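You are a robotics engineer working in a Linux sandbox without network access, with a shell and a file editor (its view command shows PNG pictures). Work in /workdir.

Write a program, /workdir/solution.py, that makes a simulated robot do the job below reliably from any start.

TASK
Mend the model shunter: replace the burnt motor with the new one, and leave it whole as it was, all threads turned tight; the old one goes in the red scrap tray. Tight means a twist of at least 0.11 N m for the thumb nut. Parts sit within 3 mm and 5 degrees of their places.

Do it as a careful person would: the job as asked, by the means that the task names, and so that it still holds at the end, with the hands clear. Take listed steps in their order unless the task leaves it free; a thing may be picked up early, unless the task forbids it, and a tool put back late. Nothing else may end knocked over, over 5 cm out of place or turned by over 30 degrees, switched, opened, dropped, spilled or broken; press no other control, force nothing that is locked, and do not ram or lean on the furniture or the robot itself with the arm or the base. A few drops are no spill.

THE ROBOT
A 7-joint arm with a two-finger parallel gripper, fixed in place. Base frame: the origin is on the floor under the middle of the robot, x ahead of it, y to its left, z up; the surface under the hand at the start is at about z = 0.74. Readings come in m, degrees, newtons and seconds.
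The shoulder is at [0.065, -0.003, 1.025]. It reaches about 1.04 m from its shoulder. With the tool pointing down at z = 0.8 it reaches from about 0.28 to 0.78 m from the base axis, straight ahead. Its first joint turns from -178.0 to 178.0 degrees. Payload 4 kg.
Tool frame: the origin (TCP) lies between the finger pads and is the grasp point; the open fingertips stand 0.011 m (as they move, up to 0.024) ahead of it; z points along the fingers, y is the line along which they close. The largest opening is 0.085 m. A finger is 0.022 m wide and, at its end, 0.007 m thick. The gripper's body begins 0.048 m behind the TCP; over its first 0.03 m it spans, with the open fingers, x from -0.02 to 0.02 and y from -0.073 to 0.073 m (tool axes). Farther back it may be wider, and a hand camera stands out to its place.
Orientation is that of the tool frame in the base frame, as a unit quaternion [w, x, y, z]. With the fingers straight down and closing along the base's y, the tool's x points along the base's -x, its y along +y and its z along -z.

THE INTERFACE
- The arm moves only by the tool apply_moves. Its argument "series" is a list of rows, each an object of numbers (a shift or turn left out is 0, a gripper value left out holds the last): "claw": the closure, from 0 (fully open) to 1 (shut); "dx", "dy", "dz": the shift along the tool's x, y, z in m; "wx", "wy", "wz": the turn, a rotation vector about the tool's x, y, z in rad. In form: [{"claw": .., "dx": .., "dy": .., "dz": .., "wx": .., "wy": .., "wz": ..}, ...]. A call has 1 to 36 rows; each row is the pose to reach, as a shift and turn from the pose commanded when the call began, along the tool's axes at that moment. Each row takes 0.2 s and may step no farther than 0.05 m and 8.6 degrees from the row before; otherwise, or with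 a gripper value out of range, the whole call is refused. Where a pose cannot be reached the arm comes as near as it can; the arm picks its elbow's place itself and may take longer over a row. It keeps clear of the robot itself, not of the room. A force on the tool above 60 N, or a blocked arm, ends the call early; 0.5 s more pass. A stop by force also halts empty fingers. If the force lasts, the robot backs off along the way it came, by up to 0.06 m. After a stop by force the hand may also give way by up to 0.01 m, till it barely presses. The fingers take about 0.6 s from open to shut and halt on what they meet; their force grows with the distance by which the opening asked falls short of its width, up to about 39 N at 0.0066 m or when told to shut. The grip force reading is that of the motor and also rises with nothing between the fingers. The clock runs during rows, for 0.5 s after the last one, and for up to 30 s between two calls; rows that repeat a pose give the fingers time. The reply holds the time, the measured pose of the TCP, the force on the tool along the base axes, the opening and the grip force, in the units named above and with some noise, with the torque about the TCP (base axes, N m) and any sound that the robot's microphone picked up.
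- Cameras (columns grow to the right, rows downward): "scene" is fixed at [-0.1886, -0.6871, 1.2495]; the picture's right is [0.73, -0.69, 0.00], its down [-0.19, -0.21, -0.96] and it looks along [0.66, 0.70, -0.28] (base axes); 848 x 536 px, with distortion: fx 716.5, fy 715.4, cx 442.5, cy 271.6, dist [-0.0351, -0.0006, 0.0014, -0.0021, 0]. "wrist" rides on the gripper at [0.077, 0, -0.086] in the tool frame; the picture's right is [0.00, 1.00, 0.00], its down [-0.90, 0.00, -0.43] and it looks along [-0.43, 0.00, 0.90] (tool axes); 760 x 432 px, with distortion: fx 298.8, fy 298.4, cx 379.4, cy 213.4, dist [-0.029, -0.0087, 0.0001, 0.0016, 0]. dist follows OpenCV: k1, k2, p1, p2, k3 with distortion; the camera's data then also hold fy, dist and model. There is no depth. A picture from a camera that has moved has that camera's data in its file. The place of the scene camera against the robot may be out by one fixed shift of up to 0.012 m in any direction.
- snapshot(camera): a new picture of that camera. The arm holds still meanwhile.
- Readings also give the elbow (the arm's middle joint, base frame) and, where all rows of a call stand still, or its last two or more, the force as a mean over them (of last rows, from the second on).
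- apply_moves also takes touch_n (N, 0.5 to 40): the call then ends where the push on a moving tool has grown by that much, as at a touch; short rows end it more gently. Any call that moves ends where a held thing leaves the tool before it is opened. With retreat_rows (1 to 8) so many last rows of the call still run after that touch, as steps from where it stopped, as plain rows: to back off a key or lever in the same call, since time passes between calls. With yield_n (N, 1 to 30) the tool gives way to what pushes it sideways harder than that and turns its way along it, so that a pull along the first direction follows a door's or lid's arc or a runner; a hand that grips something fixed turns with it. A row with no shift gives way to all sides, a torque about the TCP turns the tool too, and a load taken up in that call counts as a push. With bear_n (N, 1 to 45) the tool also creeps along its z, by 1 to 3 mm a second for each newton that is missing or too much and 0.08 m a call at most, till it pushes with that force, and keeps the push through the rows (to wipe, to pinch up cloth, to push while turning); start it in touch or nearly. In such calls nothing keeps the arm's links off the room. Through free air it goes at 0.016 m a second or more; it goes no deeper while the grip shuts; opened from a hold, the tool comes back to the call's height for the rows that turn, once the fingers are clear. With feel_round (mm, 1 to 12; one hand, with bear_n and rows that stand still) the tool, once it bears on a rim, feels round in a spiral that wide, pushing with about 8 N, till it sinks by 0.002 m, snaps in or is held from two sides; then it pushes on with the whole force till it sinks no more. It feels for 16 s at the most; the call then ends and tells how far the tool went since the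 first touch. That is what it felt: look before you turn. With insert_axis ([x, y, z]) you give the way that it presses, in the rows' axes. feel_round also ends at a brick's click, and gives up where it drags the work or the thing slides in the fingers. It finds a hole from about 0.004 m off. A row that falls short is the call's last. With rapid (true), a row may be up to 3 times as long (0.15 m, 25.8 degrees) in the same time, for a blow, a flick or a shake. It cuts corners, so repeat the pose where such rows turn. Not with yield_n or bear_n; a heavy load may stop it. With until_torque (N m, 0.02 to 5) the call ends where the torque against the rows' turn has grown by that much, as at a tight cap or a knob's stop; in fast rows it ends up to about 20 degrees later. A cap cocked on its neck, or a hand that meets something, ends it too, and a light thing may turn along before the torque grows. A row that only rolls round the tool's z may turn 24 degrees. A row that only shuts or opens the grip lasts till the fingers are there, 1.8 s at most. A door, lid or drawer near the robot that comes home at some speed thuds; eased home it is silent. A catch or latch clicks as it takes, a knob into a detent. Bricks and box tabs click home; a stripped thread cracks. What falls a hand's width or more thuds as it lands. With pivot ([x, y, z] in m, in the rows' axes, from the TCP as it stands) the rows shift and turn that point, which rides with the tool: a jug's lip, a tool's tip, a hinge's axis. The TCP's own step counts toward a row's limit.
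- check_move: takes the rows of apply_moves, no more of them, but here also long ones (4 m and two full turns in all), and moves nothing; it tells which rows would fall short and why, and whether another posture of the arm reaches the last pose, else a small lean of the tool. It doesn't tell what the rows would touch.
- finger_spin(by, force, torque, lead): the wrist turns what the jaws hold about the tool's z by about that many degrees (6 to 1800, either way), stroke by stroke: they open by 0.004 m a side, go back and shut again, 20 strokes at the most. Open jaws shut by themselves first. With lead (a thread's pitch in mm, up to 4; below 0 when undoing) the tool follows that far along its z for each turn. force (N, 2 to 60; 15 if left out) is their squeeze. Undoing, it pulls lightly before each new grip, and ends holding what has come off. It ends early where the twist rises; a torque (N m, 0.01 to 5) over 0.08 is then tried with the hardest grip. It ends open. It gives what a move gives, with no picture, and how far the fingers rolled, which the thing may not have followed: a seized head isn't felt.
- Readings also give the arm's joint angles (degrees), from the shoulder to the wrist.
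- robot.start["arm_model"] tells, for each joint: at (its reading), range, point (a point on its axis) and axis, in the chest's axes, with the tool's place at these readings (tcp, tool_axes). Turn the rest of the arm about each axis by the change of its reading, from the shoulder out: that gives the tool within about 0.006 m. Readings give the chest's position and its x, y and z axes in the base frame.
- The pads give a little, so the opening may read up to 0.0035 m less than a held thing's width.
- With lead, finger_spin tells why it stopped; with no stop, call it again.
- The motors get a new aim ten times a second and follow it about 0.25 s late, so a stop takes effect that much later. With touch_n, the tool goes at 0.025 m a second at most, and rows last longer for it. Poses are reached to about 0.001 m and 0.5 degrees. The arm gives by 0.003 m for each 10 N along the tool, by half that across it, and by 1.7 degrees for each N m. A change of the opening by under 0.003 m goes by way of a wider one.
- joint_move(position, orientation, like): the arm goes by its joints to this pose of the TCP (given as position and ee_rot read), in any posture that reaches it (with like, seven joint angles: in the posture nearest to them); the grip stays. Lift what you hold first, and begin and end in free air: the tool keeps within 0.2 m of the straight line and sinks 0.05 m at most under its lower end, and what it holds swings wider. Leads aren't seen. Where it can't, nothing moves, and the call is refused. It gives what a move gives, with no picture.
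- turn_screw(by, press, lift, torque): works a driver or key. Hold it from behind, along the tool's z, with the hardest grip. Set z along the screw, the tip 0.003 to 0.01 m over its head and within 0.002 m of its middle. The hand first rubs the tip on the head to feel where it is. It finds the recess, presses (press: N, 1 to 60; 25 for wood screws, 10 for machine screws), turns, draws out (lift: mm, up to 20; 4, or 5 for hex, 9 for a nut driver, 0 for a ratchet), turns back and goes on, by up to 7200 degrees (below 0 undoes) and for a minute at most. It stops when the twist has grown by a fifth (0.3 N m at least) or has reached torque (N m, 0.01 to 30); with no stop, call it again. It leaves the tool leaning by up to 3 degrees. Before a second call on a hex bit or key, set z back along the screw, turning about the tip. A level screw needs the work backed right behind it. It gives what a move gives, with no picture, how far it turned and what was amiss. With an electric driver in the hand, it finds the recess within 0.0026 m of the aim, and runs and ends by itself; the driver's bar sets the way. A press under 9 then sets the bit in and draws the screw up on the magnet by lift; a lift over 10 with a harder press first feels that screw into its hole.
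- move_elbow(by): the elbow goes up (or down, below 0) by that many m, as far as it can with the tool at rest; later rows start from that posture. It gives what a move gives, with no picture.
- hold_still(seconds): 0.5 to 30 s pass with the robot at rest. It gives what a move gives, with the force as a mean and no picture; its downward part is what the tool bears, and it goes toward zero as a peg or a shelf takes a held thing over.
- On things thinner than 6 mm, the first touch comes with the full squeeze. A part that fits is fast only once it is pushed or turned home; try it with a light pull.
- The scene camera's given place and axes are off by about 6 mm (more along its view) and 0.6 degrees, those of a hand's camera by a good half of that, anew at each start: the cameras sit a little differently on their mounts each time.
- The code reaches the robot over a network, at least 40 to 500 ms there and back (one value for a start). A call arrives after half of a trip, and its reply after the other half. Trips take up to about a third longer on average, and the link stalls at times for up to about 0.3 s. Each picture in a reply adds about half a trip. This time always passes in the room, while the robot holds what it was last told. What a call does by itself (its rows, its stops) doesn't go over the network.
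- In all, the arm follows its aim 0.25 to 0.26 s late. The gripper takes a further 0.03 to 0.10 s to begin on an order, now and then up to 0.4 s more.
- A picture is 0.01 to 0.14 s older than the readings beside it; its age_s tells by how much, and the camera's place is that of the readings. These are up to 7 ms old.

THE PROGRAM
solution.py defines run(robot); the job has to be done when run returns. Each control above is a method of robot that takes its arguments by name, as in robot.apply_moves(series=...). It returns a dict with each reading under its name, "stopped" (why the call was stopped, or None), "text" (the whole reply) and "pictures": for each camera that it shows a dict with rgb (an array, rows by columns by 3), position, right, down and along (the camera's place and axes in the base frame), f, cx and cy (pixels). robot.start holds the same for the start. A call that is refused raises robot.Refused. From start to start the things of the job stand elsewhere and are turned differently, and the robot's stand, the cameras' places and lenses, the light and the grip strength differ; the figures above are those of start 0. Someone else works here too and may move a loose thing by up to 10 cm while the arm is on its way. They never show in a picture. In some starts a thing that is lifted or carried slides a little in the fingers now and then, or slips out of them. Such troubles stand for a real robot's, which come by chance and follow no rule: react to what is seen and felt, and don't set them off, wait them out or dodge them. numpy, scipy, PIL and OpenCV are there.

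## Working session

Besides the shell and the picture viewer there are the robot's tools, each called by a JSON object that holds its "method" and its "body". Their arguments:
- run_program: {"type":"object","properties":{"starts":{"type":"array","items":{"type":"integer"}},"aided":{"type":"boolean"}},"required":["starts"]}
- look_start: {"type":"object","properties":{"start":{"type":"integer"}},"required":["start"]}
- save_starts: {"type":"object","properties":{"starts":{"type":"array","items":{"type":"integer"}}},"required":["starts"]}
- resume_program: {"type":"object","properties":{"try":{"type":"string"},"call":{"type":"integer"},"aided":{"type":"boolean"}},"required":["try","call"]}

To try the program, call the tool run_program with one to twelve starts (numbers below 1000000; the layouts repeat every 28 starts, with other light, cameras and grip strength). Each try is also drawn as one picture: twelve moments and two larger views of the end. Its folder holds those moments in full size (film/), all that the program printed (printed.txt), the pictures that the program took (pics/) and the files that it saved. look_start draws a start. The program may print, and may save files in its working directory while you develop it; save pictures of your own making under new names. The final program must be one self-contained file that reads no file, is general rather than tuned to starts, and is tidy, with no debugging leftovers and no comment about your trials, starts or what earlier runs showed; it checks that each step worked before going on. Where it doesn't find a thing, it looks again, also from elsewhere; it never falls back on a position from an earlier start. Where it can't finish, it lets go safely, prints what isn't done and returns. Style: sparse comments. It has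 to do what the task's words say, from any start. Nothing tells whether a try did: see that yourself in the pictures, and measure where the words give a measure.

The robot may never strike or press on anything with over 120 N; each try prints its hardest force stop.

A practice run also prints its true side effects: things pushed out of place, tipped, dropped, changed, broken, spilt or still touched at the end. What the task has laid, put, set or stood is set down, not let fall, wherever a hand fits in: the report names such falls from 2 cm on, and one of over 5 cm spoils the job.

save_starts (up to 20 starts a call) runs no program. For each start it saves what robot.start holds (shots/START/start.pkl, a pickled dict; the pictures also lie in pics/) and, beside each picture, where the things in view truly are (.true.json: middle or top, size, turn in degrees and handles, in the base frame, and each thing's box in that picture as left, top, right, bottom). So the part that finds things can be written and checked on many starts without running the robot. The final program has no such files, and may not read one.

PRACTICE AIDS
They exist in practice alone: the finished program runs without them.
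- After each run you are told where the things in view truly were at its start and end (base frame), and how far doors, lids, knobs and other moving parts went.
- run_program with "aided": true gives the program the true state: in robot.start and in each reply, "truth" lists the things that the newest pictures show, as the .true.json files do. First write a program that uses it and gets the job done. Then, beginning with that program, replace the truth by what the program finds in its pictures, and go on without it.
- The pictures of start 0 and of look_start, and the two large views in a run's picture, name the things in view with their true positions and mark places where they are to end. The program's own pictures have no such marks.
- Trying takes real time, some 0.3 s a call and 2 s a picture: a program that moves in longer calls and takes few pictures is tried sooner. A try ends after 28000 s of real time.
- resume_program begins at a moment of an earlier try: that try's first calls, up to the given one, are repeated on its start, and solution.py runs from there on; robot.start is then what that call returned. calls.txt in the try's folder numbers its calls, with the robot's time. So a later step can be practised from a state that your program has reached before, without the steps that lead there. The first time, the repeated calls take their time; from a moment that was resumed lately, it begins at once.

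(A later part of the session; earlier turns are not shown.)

```bash
cd /workdir/dev; wc -l p0_head.py q*.py dbg.py lab.py; cat b.sh; cat p0_head.py q1_geom.py q2_models.py
```

```text
   18 p0_head.py
  156 q1_geom.py
  121 q2_models.py
  173 q3_view.py
  118 q4_arm.py
  537 q5_job.py
   70 dbg.py
   37 lab.py
 1230 total
#!/bin/sh
cd /workdir/dev; cat p0_head.py q1_geom.py q2_models.py q3_view.py q4_arm.py q5_job.py "$@" > ../solution.py; python3 -m py_compile ../solution.py && rm -rf ../__pycache__
"""Swaps the burnt motor of the model shunter for the new one."""
import functools
import itertools
import math

import cv2
import numpy as np
from scipy.spatial import ConvexHull
from scipy.spatial.transform import Rotation

MM = 0.001
TABLE = 0.74
OPEN = 0.085
TINTS = ('blue', 'green', 'brass', 'red', 'wood', 'dark', 'plain', 'edge')


class Trouble(Exception):
    """A step did not go as it should."""


# ---------------------------------------------------------------- poses

def vec(*xs):
    return np.array(xs, float)


def unit(v):
    return v / (np.linalg.norm(v, axis=-1, keepdims=True) + 1e-12)


def pose(p=(0, 0, 0), R=None):
    T = np.eye(4)
    T[:3, 3] = p
    if R is not None:
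        T[:3, :3] = R
    return T


def inverse(T):
    return pose(-T[:3, :3].T @ T[:3, 3], T[:3, :3].T)


def apply(T, points):
    return np.asarray(points) @ T[:3, :3].T + T[:3, 3]


def turn(axis, degrees):
    return Rotation.from_euler(axis, degrees, degrees=True).as_matrix()


def rotvec(R):
    return Rotation.from_matrix(R).as_rotvec(degrees=True)


def from_rotvec(degrees):
    return Rotation.from_rotvec(degrees, degrees=True).as_matrix()


def shifted(T, x=0.0, y=0.0, z=0.0):
    return pose((x, y, z)) @ T


def nudged(T, step, about=(0, 0, 0)):
    """T shifted by step[:3] (mm) and turned by step[3:] (degrees) about a point, all in its own axes."""
    R = from_rotvec(step[3:])
    return T @ pose(about - R @ about + MM * np.asarray(step[:3]), R)


def apart(A, B):
    """The distance (m) and the angle (degrees) between two poses."""
    return np.linalg.norm(A[:3, 3] - B[:3, 3]), np.linalg.norm(rotvec(A[:3, :3].T @ B[:3, :3]))


def heading(T):
    return math.degrees(math.atan2(T[1, 0], T[0, 0]))


def tilt(T):
    return math.degrees(math.acos(np.clip(T[2, 2], -1, 1)))


def standing(x, y, yaw, z=TABLE):
    return pose((x, y, z), turn('z', yaw))


def wrap(degrees, period=360.0):
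    return (degrees + period / 2) % period - period / 2


# ---------------------------------------------------------------- shapes (built in mm)

def box(x, y, z, round_by=0.0):
    spans = [(-s, s) if np.isscalar(s) else s for s in (x, y, z)]
    if not round_by:
        return np.array(list(itertools.product(*spans)), float)
    ways = unit(np.array([w for w in itertools.product((0, 1), repeat=3) if any(w)], float))
    points = []
    for ends in itertools.product((0, 1), repeat=3):
        sign = 2.0 * np.array(ends) - 1
        corner = vec(*[s[e] for s, e in zip(spans, ends)])
        points.append(corner + sign * round_by * (ways - 1))
    return np.vstack(points)


def ring(x, y, z, radius, sides=16):
    a = np.arange(sides) * 2 * math.pi / sides
    return np.column_stack([x + radius * np.cos(a), y + radius * np.sin(a), np.full(sides, z)])


def post(x, y, *levels, sides=16):
    """An upright round body, given as (z, radius) levels."""
    return np.vstack([ring(x, y, z, radius, sides) for z, radius in levels])


def panel(axis, at, a, b):
    """The outline of a rectangle on the plane where this axis has this value."""
    a, b = [(-s, s) if np.isscalar(s) else s for s in (a, b)]
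    return np.insert(np.array([[a[0], b[0]], [a[1], b[0]], [a[1], b[1]], [a[0], b[1]]], float), axis, at, axis=1)


def facets(points):
    hull = ConvexHull(points)
    return hull.simplices, hull.neighbors


class Shape:
    """Convex solids and outlines drawn on them, with points sampled along all edges."""

    def __init__(self, solids, marks=(), blind=(), spacing=2.0):
        edges, planes = [], []
        for k, points in enumerate([*solids, *blind]):
            tris, beside = facets(points)
            a, b, c = (points[tris[:, i]] for i in range(3))
            normal = unit(np.cross(b - a, c - a))
            normal *= np.sign(((a - points.mean(0)) * normal).sum(1))[:, None]
            planes.append(np.unique(np.column_stack([normal, (normal * a).sum(1) * MM]).round(6), axis=0))
            for i, j in itertools.product(range(len(tris) if k < len(solids) else 0), range(3)):
                bend = normal[i] @ normal[beside[i, j]]
                if beside[i, j] > i and bend < 0.9995:
                    edges.append((points[tris[i, j - 1]], points[tris[i, j - 2]], normal[i], normal[beside[i, j]], bend < 0.55))
        for outline, normal in marks:
            edges += [(a, b, vec(*normal), vec(*normal), True) for a, b in zip(outline, np.roll(outline, 1, axis=0))]
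        samples = []
        for a, b, n1, n2, sharp in edges:
            length = np.linalg.norm(b - a)
            count = max(1, int(length / spacing + 0.537))
            samples += [[*(a + (b - a) * (i + 0.5) / count) * MM, *(b - a) / count * MM, *n1, *n2, sharp] for i in range(count)]
        samples = np.array(samples).reshape(-1, 13)
        self.points, self.steps, self.n1, self.n2 = (samples[:, i:i + 3] for i in (0, 3, 6, 9))
        self.sharp = samples[:, 12] > 0
        self.planes = np.vstack(planes)
        self.first = np.cumsum([0] + [len(p) for p in planes[:-1]])
        corners = np.vstack([*solids, *blind]) * MM
        self.corners = corners[ConvexHull(corners).vertices]
        self.middle = (corners.min(0) + corners.max(0)) / 2

    def hides(self, T, points, eye):
        """Which of the points this shape, standing at T, hides from the eye."""
        back = inverse(T)
        start, eye = apply(back, points), apply(back, eye)
        way = unit(eye - start)
        room = self.planes[:, 3] - 0.1 * MM - start @ self.planes[:, :3].T
        rate = way @ self.planes[:, :3].T
        reach = room / np.where(np.abs(rate) < 1e-9, 1e-9, rate)
        enter = np.maximum.reduceat(np.where(rate <= -1e-9, reach, 0.5 * MM), self.first, axis=1)
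        leave = np.minimum.reduceat(np.where(rate > -1e-9, reach, 1.0), self.first, axis=1)
        return (np.maximum(enter, 0.5 * MM) < leave).any(1)

    def outline(self, T, eye):
        """The edge samples that stand out as seen from the eye."""
        to_eye = unit(apply(inverse(T), eye) - self.points)
        f1, f2 = (to_eye * self.n1).sum(1), (to_eye * self.n2).sum(1)
        ids = np.flatnonzero(((f1 > 0) != (f2 > 0)) | (self.sharp & (f1 > 0.12) & (f2 > 0.12)))
        return ids[~self.hides(T, apply(T, self.points[ids]), eye)]


# ---------------------------------------------------------------- the things
# Each has its origin on its underside, with y pointing to the cab's end of the shunter.

def spots(tint, xs, ys, zs, weight=1.0, facing=(0, 0, 1)):
    """Points that show a tint (or, with a weight below 0, do not) when seen from the facing side."""
    return [(*p, *facing, TINTS.index(tint), weight) for p in itertools.product(*map(np.atleast_1d, (xs, ys, zs)))]


def spot_ring(tint, y, z, radius, weight=1.0):
    return [s for p in ring(0, y, z, radius, 6) for s in spots(tint, *p, weight)]


def spots_around(tint, x, y, height):
    """Points just outside a box, where its tint must not show."""
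    found = []
    for side, (z, way) in itertools.product((-1, 1), ((0, 1), (height, -1))):
        found += spots(tint, side * x, (-y / 2, y / 2), z, -1, (side * way, 0, 0.2))
        found += spots(tint, (-x / 3, x / 3), side * y, z, -1, (0, side * way, 0.2))
    return found


class Thing:
    """A shape with tinted spots; a part also has a seat on the chassis and a way to be gripped.

    period: the turn after which it looks the same; grain: the search's step;
    tips: the fingertips' height on it; entry: the height over its seat where it meets its guides.
    """

    def __init__(self, name, shape, marks=(), period=360, grain=2, seat=(0, 0), width=0, tips=0, entry=0):
        self.name, self.shape, self.period, self.grain = name, shape, period, grain * MM
        marks = np.array(marks, float).reshape(-1, 8)
        self.spots, self.facing, self.tints, self.weights = marks[:, :3] * MM, marks[:, 3:6], marks[:, 6].astype(int), marks[:, 7]
        self.seat = pose(vec(0, *seat) * MM)
        self.width, self.tips, self.entry = width * MM, tips * MM, entry * MM
        self.low, self.high = shape.corners.min(0), shape.corners.max(0)


UP = (0, 0, 1)
CRADLE = Thing(
    'cradle',
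    Shape([box(55, 140.1, (0, 15), 3), *[box(12, (103, 115), (10, 44), 1.8) * [1, y, 1] for y in (-1, 1)],
           *[box((22.8, 35.8), (64.2, 88), (10, 33.9), 1.8) * [x, y, 1] for x in (-1, 1) for y in (-1, 1)]],
          blind=[box(26, 99, (15, 51))], spacing=4),
    spots('wood', (48, -48), (0, -40, 40, -130, 130), 15) + spots('wood', (-25, 25), (-133, 133), 15)
    + spots('wood', 0, (-70, 0, 70), 52, -1) + spots_around('wood', 63, 148, 15),
    period=180, grain=4)
CHASSIS = Thing(
    'chassis',
    Shape([box(27.8, 99.9, (47.7, 52)), box(12.9, (-61, -11.6), (52, 56.5)), post(0, -3.2, (52, 5.2), (55.8, 5.2)),
           post(0, 16, (52, 5.7), (72, 5.7)), post(0, 16, (72, 3), (96.6, 3), (98.6, 2)),
           post(0, -70.1, (52, 5.7), (72, 5.7)), post(0, -70.1, (72, 2.8), (78, 2.8), (81, 1.6)),
           box(23.9, (41, 87.2), (52, 58.8)), box(16.9, (25.5, 33), (52, 57.3)), box(16.9, (-91.2, -83), (52, 57.3))],
          [(panel(2, 56.5, 10.9, (-59, -13.6)), UP)], [box(25, 104, (20, 47.5))], spacing=3))
TRAY = Thing(
    'scrap tray',
    Shape([box(50, 65, (0, 4)), *[box((45, 50), 65, (0, 25)) * [s, 1, 1] for s in (-1, 1)],
           *[box(50, (60, 65), (0, 25)) * [1, s, 1] for s in (-1, 1)]], spacing=5),
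    spots('red', (44, 0, -44), (59, 30, -30, -59), 22) + spots_around('red', 56, 71, 25),
    period=180, grain=4)
CAB = Thing(
    'cab',
    Shape([box(27, (-28.2, 26.8), (0, 68.4)),
           np.array([[28.2 * t, y, 75 - 6.6 * t * t] for t in np.linspace(-1, 1, 9) for y in (-30.6, 29.7)])],
          [(panel(1, 26.8, 24.5, (2.1, 35)), (0, 1, 0))]
          + [(panel(1, 26.8, (s * 4.1, s * 22.2), (41.5, 59.5)), (0, 1, 0)) for s in (-1, 1)]
          + [(panel(0, s * 27, (-18.2, 17.8), (40.5, 60)), (s, 0, 0)) for s in (-1, 1)],
          [box(21, (-38.5, -28), (53, 60))], spacing=3),
    spots('plain', (0, -20, 20), (-22, 22), 71) + spots('edge', (-28, 28), (-20, 0, 20), 68.4)
    + spots('edge', (-14, 14), (-30.6, 29.7), 73.3) + spots('blue', (-12, 12), -35, 59, 1, (0, -1, 0.1))
    + spots('brass', (-18, 0, 18), 27, (10, 27), 1, (0, 1, 0)) + spots('blue', (-24, 0, 24), -28, (15, 40), 1, (0, -1, 0))
    + [s for side in (-1, 1) for s in spots('blue', side * 27, (-20, 20), (10, 22, 34), 1, (side, 0, 0))],
    grain=4, seat=(65, 52), width=55, tips=28, entry=10)
BONNET = Thing(
    'bonnet',
    Shape([box(19.9, (-64.9, 65.3), (0, 54.1), 3.5), post(0, -38.9, (54.1, 3.5), (63.8, 3.5))],
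          [(panel(1, -64.9, 15.3, (4.2, 46.6)), (0, -1, 0))], spacing=3),
    spots('blue', (13, -13), (0, -58, -25, 30, 58), 54) + spots('blue', 0, 39, 61, 2) + spots('blue', 0, -39, 61, -2)
    + spots_around('blue', 27, 72, 54),
    grain=3, seat=(-29, 52), width=40, tips=20, entry=10)
NUT = Thing(
    'thumb nut',
    Shape([post(0, 0, (0, 12.75), (12, 12.75), sides=24)], [(ring(0, 0, 12, 3.4), UP)]),
    spot_ring('brass', 0, 12, 8.5, 2) + spots('dark', 0, 0, 12, 2) + spot_ring('brass', 0, 6, 22, -1),
    period=0, seat=(16, 88), width=25.6, tips=2, entry=11)
WEIGHT = Thing(
    'ballast weight',
    Shape([box(14, 30.1, (0, 11.4))], [(ring(0, y, 11.4, 3.5), UP) for y in (-16, 16)]),
    spots('dark', 0, (16, -16), 11, 5) + spot_ring('plain', 16, 11, 8) + spot_ring('plain', -16, 11, 8)
    + spots('edge', (-14, 14), (-20, 0, 20), 11) + spots('edge', 0, (-30, 30), 11),
    period=180, seat=(0, 77), width=28, tips=2, entry=22)
BOARD = Thing(
    'circuit board',
    Shape([box(15.1, (-53.9, 53.5), (0, 4.9)), box(11.1, (-34.5, -11.1), (4.9, 11.5)), post(0, 9, (4.9, 2.8), (10.4, 2.8), (12.4, 1.8))],
          [(ring(0, y, 4.9, 3.4), UP) for y in (41, -45.1)]),
    spots('green', (9, -9), (23, -48, 0, 48), 5) + spots('green', 0, 23, 5, 2) + spots('green', 0, -23, 11.5, -3)
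    + spots_around('green', 21, 60, 5),
    grain=3, seat=(-25, 72), width=30, tips=0.8, entry=27)
MOTOR = Shape([box(9.9, (-18.5, 22), (0, 20), 3.5), box(9.7, (-21.8, -18.5), (0.3, 19.7), 1.6),
               post(0, 10, (27, 3.4), (40, 3.4))[:, [0, 2, 1]]])
MOTOR_SPOTS = (spots('brass', 0, (33, 29, 37), 12, 3) + spots('brass', (-8, 8), 33, 10, -1) + spots('brass', 0, (8, 47), 12, -1)
               + spots('edge', (-9, 9), (-14, 0, 14), 18) + spots('edge', (-5, 5), (-21, -18), 19))
OLD_MOTOR = Thing('burnt motor', MOTOR, MOTOR_SPOTS + spots('dark', 0, (-12, 0, 12), 20, 2), seat=(-36.2, 52), width=20, tips=8, entry=5)
NEW_MOTOR = Thing('new motor', MOTOR, MOTOR_SPOTS + spots('plain', 0, (-20, -8, 8), 20, 2), seat=(-36.2, 52), width=20, tips=8, entry=5)


def tip_ahead(width):
    """How far the fingertips stand ahead of the TCP at this opening."""
    return math.sqrt(0.0575 ** 2 - (width / 2 - 0.0055) ** 2) - 0.033


@functools.cache
def hand_shape(opening_mm):
    half, tip = opening_mm / 2, tip_ahead(opening_mm * MM) / MM
    solids = [box(39, 45, (-110, -58))]
    for side in (-1, 1):
        solids += [s * [1, side, 1] for s in (
            box(13, (half - 0.3, half + 15), (tip - 40, tip + 2)), box(21, (half - 0.3, half + 38), (-70, tip - 37)),
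            np.vstack([box(21, (half - 3, half + 20), (tip - 50, tip - 45)), box(21, (4, 30), (-85, -80))]))]
    return Shape([], blind=solids)
```

```bash
cd /workdir/dev; cat q3_view.py q4_arm.py
```

```text
# ---------------------------------------------------------------- seeing

def ramp(x, zero_at, one_at):
    return np.clip((x - zero_at) / (one_at - zero_at), 0, 1)


def camera_pose(picture):
    axes = np.column_stack([picture[k] for k in ('right', 'down', 'along')])
    return pose(picture['position'], Rotation.from_matrix(axes).as_matrix())


class View:
    """A picture of the hand's camera."""

    def __init__(self, picture, tool, mount, width):
        self.rgb = picture['rgb'].astype(np.float32)
        self.tool, self.camera = tool, tool @ mount
        self.focal = vec(picture['f'], picture.get('fy', picture['f']))
        self.centre = vec(picture['cx'], picture['cy'])
        self.dist = np.array(picture.get('dist', np.zeros(5)), float)
        self.size = np.array(self.rgb.shape[1::-1])
        self.hand = hand_shape(round(width / MM))

    @property
    def eye(self):
        return self.camera[:3, 3]

    def project(self, points, camera=None):
        local = apply(inverse(self.camera if camera is None else camera), points)
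        x, y = np.clip(local[:, :2] / np.maximum(local[:, 2:], 1e-3), -1.6, 1.6).T
        k1, k2, p1, p2, k3 = self.dist
        r2 = x * x + y * y
        gain = 1 + r2 * (k1 + r2 * (k2 + r2 * k3))
        return np.column_stack([x * gain + 2 * p1 * x * y + p2 * (r2 + 2 * x * x),
                                y * gain + p1 * (r2 + 2 * y * y) + 2 * p2 * x * y]) * self.focal + self.centre

    def colours(self, pixels):
        grid = pixels.astype(np.float32).reshape(len(pixels), -1, 2)
        return cv2.remap(self.rgb, grid, None, cv2.INTER_CUBIC, borderMode=cv2.BORDER_REPLICATE).reshape(*pixels.shape[:-1], 3)

    def tints(self):
        """A map for each tint, judged against the table: 1 where it shows, -1 where not, 0 behind the hand."""
        table = np.median(self.rgb[:self.size[1] // 2:4, ::4].reshape(-1, 3), axis=0)
        even = (cv2.GaussianBlur(self.rgb, (0, 0), 0.6) + 3) / (table + 3)
        warm, cold, light = np.log(even[..., 0] / even[..., 1]), np.log(even[..., 2] / even[..., 1]), even.mean(2)
        maps = dict(
            blue=ramp(cold - warm, 0.15, 0.45),
            green=ramp(warm, -0.05, -0.15) * ramp(cold, 0.06, -0.02),
            brass=ramp(cold, -0.3, -0.55) * ramp(warm, 0.85, 0.65) * ramp(warm, -0.05, 0.05),
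            red=ramp(warm, 0.5, 0.8),
            wood=ramp(warm - cold, 0.17, 0.3) * ramp(warm - cold, 1.1, 0.9),
            dark=ramp(light, 0.65, 0.45),
            plain=ramp(np.hypot(warm, cold), 0.3, 0.18) * ramp(light, 0.4, 0.55),
            edge=ramp(cv2.morphologyEx(np.log(even + 0.1), cv2.MORPH_GRADIENT, np.ones((5, 5))).max(2), 0.08, 0.25))
        pixels = np.mgrid[2:self.size[1]:4, 2:self.size[0]:4][::-1].transpose(1, 2, 0)
        rays = cv2.undistortPoints((pixels.reshape(-1, 1, 2) - self.centre) / self.focal, np.eye(3), self.dist)
        far = apply(self.camera, 0.5 * np.insert(rays.reshape(-1, 2), 2, 1, axis=1))
        clear = ~self.hand.hides(self.tool, far, self.eye).reshape(pixels.shape[:2])
        clear = cv2.resize(clear.astype(np.float32), tuple(map(int, self.size)), interpolation=cv2.INTER_NEAREST)
        clear[[0, -1]] = clear[:, [0, -1]] = 0
        return np.array([(2 * maps[name] - 1) * clear for name in TINTS], np.float32)

    def tint(self, which, points):
        pixels = np.clip(self.project(points.reshape(-1, 3)).round().astype(int), 0, self.size - 1)
        return self.tints[which, pixels[:, 1].reshape(points.shape[:-1]), pixels[:, 0].reshape(points.shape[:-1])]

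    def likeness(self, thing, R, origins):
        """How well the thing's spots match, from -1 to 1, for one attitude and many places."""
        points = origins[:, None] + thing.spots @ R.T
        weights = thing.weights * (unit(self.eye - origins - R @ thing.shape.middle) @ (thing.facing @ R.T).T > 0.15)
        return (self.tint(thing.tints, points) * weights).sum(1) / (np.abs(weights).sum(1) + 1)

    def candidates(self, thing, around, radius, count):
        """The likeliest poses of the thing standing near a point, at that point's level."""
        steps = np.arange(-radius, radius, thing.grain)
        cells = np.stack(np.meshgrid(steps, steps, [thing.spots[0, 2]]), axis=-1).reshape(-1, 3)
        cells = around + cells[np.hypot(cells[:, 0], cells[:, 1]) < radius]
        cells = cells[self.tint(thing.tints[0], cells) > 0]
        found = [np.zeros((0, 5))]
        for yaw in np.arange(0, max(thing.period, 1), min(10, 0.4 / thing.high[1])):
            origins = cells - turn('z', yaw) @ thing.spots[0]
            score = self.likeness(thing, turn('z', yaw), origins)
            found.append(np.column_stack([score, np.full(len(score), yaw), origins])[score > 0.2])
        found, best = np.vstack(found), []
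        while len(found) and len(best) < count:
            score, yaw, x, y, z = found[found[:, 0].argmax()]
            turned = wrap(found[:, 1] - yaw, thing.period or 360)
            near = (np.hypot(found[:, 2] - x, found[:, 3] - y) < 6 * thing.grain) & (np.abs(turned) < 25)
            top = near & (found[:, 0] > score - 0.04)
            best.append(standing(*found[top, 2:4].mean(0), yaw + turned[top].mean(), z))
            found = found[~near]
        return best

    def outline(self, shape, T, blinds=()):
        """Visible edge samples: their numbers, pixels, normals and lengths in the picture."""
        ids = shape.outline(T, self.eye)
        pixels = self.project(apply(T, shape.points[ids]))
        ids = ids[((pixels > 3) & (pixels < self.size - 4)).all(1)]
        for other, place in [(self.hand, self.tool), *blinds]:
            ids = ids[~other.hides(place, apply(T, shape.points[ids]), self.eye)]
        pixels = self.project(apply(T, shape.points[ids]))
        along = self.project(apply(T, shape.points[ids] + shape.steps[ids])) - pixels
        return ids, pixels, unit(along)[:, ::-1] * [1, -1], np.linalg.norm(along, axis=1)

    def edges_near(self, pixels, normals, reach):
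        """The offset along each normal to the likeliest edge, and its strength from 0 to 1."""
        if not len(pixels):
            return np.zeros(0), np.zeros(0)
        offsets = np.arange(-reach - 1.5, reach + 1.6, 0.5)
        line = pixels[:, None] + offsets[:, None] * normals[:, None]
        side = (normals[:, ::-1] * [1, -1])[:, None]
        strip = (self.colours(line - side) + self.colours(line) + self.colours(line + side)) / 3
        slope = np.linalg.norm(strip[:, 4:] - strip[:, :-4], axis=2)
        level = strip[:, 2:-2].mean(2)
        a, b, c = slope[:, :-2], slope[:, 1:-1], slope[:, 2:]
        offsets = offsets[3:-3]
        strength = b * b / (b * b + (7 + 0.12 * level[:, 1:-1]) ** 2) * ((b >= a) & (b > c))
        best = (strength * b ** 0.3 * np.exp(-(offsets / reach) ** 2)).argmax(1)
        pick = np.arange(len(best)), best
        shift = 0.25 * (c - a)[pick] / np.maximum((2 * b - a - c)[pick], 1e-3)
        return offsets[best] + np.clip(shift, -0.25, 0.25), strength[pick]

    def support(self, shape, T, blinds=()):
        """The share of the shape's visible outline that lies on edges, lengthwise and crosswise alike."""
        ids, pixels, normals, lengths = self.outline(shape, T, blinds)
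        offset, strength = self.edges_near(pixels, normals, 2)
        weights = lengths * (unit(shape.steps[ids])[:, :2] ** 2).T
        return (weights @ (strength * np.exp(-(offset / 1.5) ** 2)) / (weights.sum(1) + 5)).mean()


def solve(layout, slack, reaches):
    """The numbers x that lay outlines on the pictures' edges; slack is their expected spread.

    layout(x) lists (view, camera pose, shape, shape pose, other shapes in the way).
    """
    slack = np.asarray(slack, float)
    x = np.zeros(len(slack))
    free = np.flatnonzero(slack > 0)
    for reach in reaches:
        moved = [layout(x + 1e-3 * np.eye(len(x))[k]) for k in free]
        rows = []
        for i, (view, camera, shape, T, blinds) in enumerate(layout(x)):
            view.camera = camera
            ids, pixels, normals, lengths = view.outline(shape, T, blinds)
            offset, strength = view.edges_near(pixels, normals, reach)
            slopes = [((view.project(apply(m[i][3], m[i][2].points[ids]), m[i][1]) - pixels) * normals).sum(1) / 1e-3 for m in moved]
            rows.append(np.column_stack([offset, strength * np.minimum(lengths / 6, 1), *slopes]))
        rows = np.vstack(rows)
        offset, weight, J = rows[:, 0], rows[:, 1], rows[:, 2:]
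        step = np.zeros(len(free))
        for scale in np.geomspace(reach, max(0.6, reach / 4), 6):
            w = weight / (1 + ((offset - J @ step) / scale) ** 2) ** 2
            step = np.linalg.solve(J.T @ (J * w[:, None]) + np.diag(slack[free] ** -2.0),
                                   J.T @ (w * offset) - x[free] * slack[free] ** -2.0)
        x[free] += step
    return x


def fit(thing, T, views, slack, reaches, blinds=()):
    def layout(x):
        moved = nudged(T, x, thing.shape.middle)
        return [(view, view.camera, thing.shape, moved, blinds) for view in views]
    slack = np.multiply(slack, [1, 1, 1, 1, 1, thing.period > 0])
    return nudged(T, solve(layout, slack, reaches), thing.shape.middle)


def match(thing, T, views, blinds=()):
    """How well outline and tints agree with the pictures, each from about 0 to 1."""
    return (np.mean([view.support(thing.shape, T, blinds) for view in views]),
            np.mean([view.likeness(thing, T[:3, :3], T[None, :3, 3])[0] for view in views]))


# ---------------------------------------------------------------- the arm

def hand_down(x, y, z, towards):
    """The hand pointing down, with its camera on the side of this heading."""
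    return pose((x, y, z), turn('z', towards) @ np.diag([1.0, -1.0, -1.0]))


class Arm:
    def __init__(self, robot):
        self.robot = robot
        self.note(robot.start)
        model = robot.start['arm_model']
        points = np.array(model['point']) + robot.start['chest position']
        self.shoulder = vec(*points[0, :2], points[1, 2])
        self.reach = np.linalg.norm(points[3] - points[1]) + np.linalg.norm(points[5] - points[3]) - 0.016
        self.hand = np.linalg.norm(np.subtract(model['tcp'], model['point'][5]))

    def note(self, reply):
        w, x, y, z = reply['ee_rot']
        self.tool = pose(reply['position'], Rotation.from_quat([x, y, z, w]).as_matrix())
        self.width, self.joints = reply['grip_width'], reply['joint angles']
        self.force, self.torque = vec(*reply.get('mean force', reply['force'])), vec(*reply['ft_torque'])
        self.stopped = reply.get('stopped')

    def bearing(self, T):
        return math.degrees(math.atan2(*(T[:3, 3] - self.shoulder)[1::-1]))

    def twist(self, T):
        """About what the last joint reads at this pose."""
        return wrap(heading(T) - self.bearing(T))

    def reachable(self, T, least=0):
        """The pose, leaning outwards about the fingertips as far as the arm's length demands."""
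        axis = turn('z', self.bearing(T)) @ vec(0, -1, 0)
        for lean in range(least, 50):
            leaning = nudged(T, [0, 0, 0, *(T[:3, :3].T @ axis * lean)], vec(0, 0, 0.02))
            if np.linalg.norm(apply(leaning, (0, 0, -self.hand)) - self.shoulder) <= self.reach:
                return leaning
        raise Trouble('a place is out of reach')

    def call(self, rows, width=None, **options):
        if width is not None:
            rows = [dict(row, claw=1 - width / OPEN) for row in rows]
        self.note(self.robot.apply_moves(series=[{k: float(v) for k, v in row.items()} for row in rows], **options))
        return bool(self.stopped)

    def follow(self, poses, width=None, **options):
        """Runs through the poses; tells whether something stopped the arm."""
        while poses:
            steps = [inverse(self.tool) @ T for T in poses[:36]]
            steps = list(itertools.takewhile(lambda step: apart(step, np.eye(4))[1] < 170, steps))
            rows = [dict(zip(('dx', 'dy', 'dz', 'wx', 'wy', 'wz'), [*s[:3, 3], *np.radians(rotvec(s[:3, :3]))])) for s in steps]
            if self.call(rows, width, **options):
                return True
            poses = poses[len(rows):]
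            if poses and apart(self.tool, poses[0])[0] > 0.049:
                raise Trouble('the arm fell short')
        return False

    def leg(self, A, B, stride, eased=True):
        spin = self.twist(B) - self.twist(A) + wrap(self.bearing(B) - self.bearing(A))
        if abs(wrap(spin)) < 3:
            spin = wrap(spin)
        rest = rotvec((turn('z', spin) @ A[:3, :3]).T @ B[:3, :3])
        count = max(apart(A, B)[0] / stride, (abs(spin) + np.linalg.norm(rest)) / 7.5)
        shares = np.linspace(0, 1, 1 + max(1, math.ceil(count * (math.pi / 2 if eased else 1) - 0.2)))[1:]
        if eased:
            shares = (1 - np.cos(math.pi * shares)) / 2
        return [pose(A[:3, 3] + s * (B - A)[:3, 3], turn('z', s * spin) @ A[:3, :3] @ from_rotvec(s * rest)) for s in shares]

    def go(self, *stops, width=None, stride=0.036):
        poses = [self.tool]
        for T in stops:
            if apart(poses[-1], T)[0] > MM or T is stops[-1]:
                poses += self.leg(poses[-1], T, stride) + [T]
        if self.follow(poses[1:-1], width):
            raise Trouble(f'the arm was stopped: {self.stopped}')
        if apart(self.tool, stops[-1])[0] > 0.012:
            raise Trouble('the arm fell short')

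    def settle(self, T, within=0.3 * MM):
        for _ in range(4):
            distance, angle = apart(self.tool, T)
            if distance < within and angle < 0.2:
                return
            self.go(T)

    def feel(self, T, force, stride=2 * MM, **options):
        """Moves gently towards the pose; tells whether it met something on the way."""
        return self.follow(self.leg(self.tool, T, stride, eased=False), touch_n=force, **options)

    def roll(self, degrees, rise=0.0, pace=12, width=None, **options):
        """Turns the hand about its axis, anticlockwise as seen from above; gives the turn made."""
        before = heading(self.tool)
        shares = np.linspace(0, 1, 1 + math.ceil(abs(degrees) / pace))[1:]
        self.call([dict(wz=-math.radians(degrees) * s, dz=-rise * s) for s in shares], width, **options)
        return degrees / 2 + wrap(heading(self.tool) - before - degrees / 2)

    def grip(self, width):
        self.call([{}], width)

    def rest(self):
        self.note(self.robot.hold_still(seconds=0.5))

    def straighten(self, T):
        """Goes to the pose by the joints, ending with the elbow up."""
        x, y, z, w = Rotation.from_matrix(T[:3, :3]).as_quat().tolist()
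        like = [self.bearing(T), 35, 0, 75, 0, 70, self.twist(T)]
        try:
            self.note(self.robot.joint_move(position=T[:3, 3].tolist(), orientation=[w, x, y, z], like=like))
        except self.robot.Refused:
            pass

    @property
    def upright(self):
        return abs(self.joints[2]) < 20 and abs(self.joints[6] - self.twist(self.tool)) < 40
```

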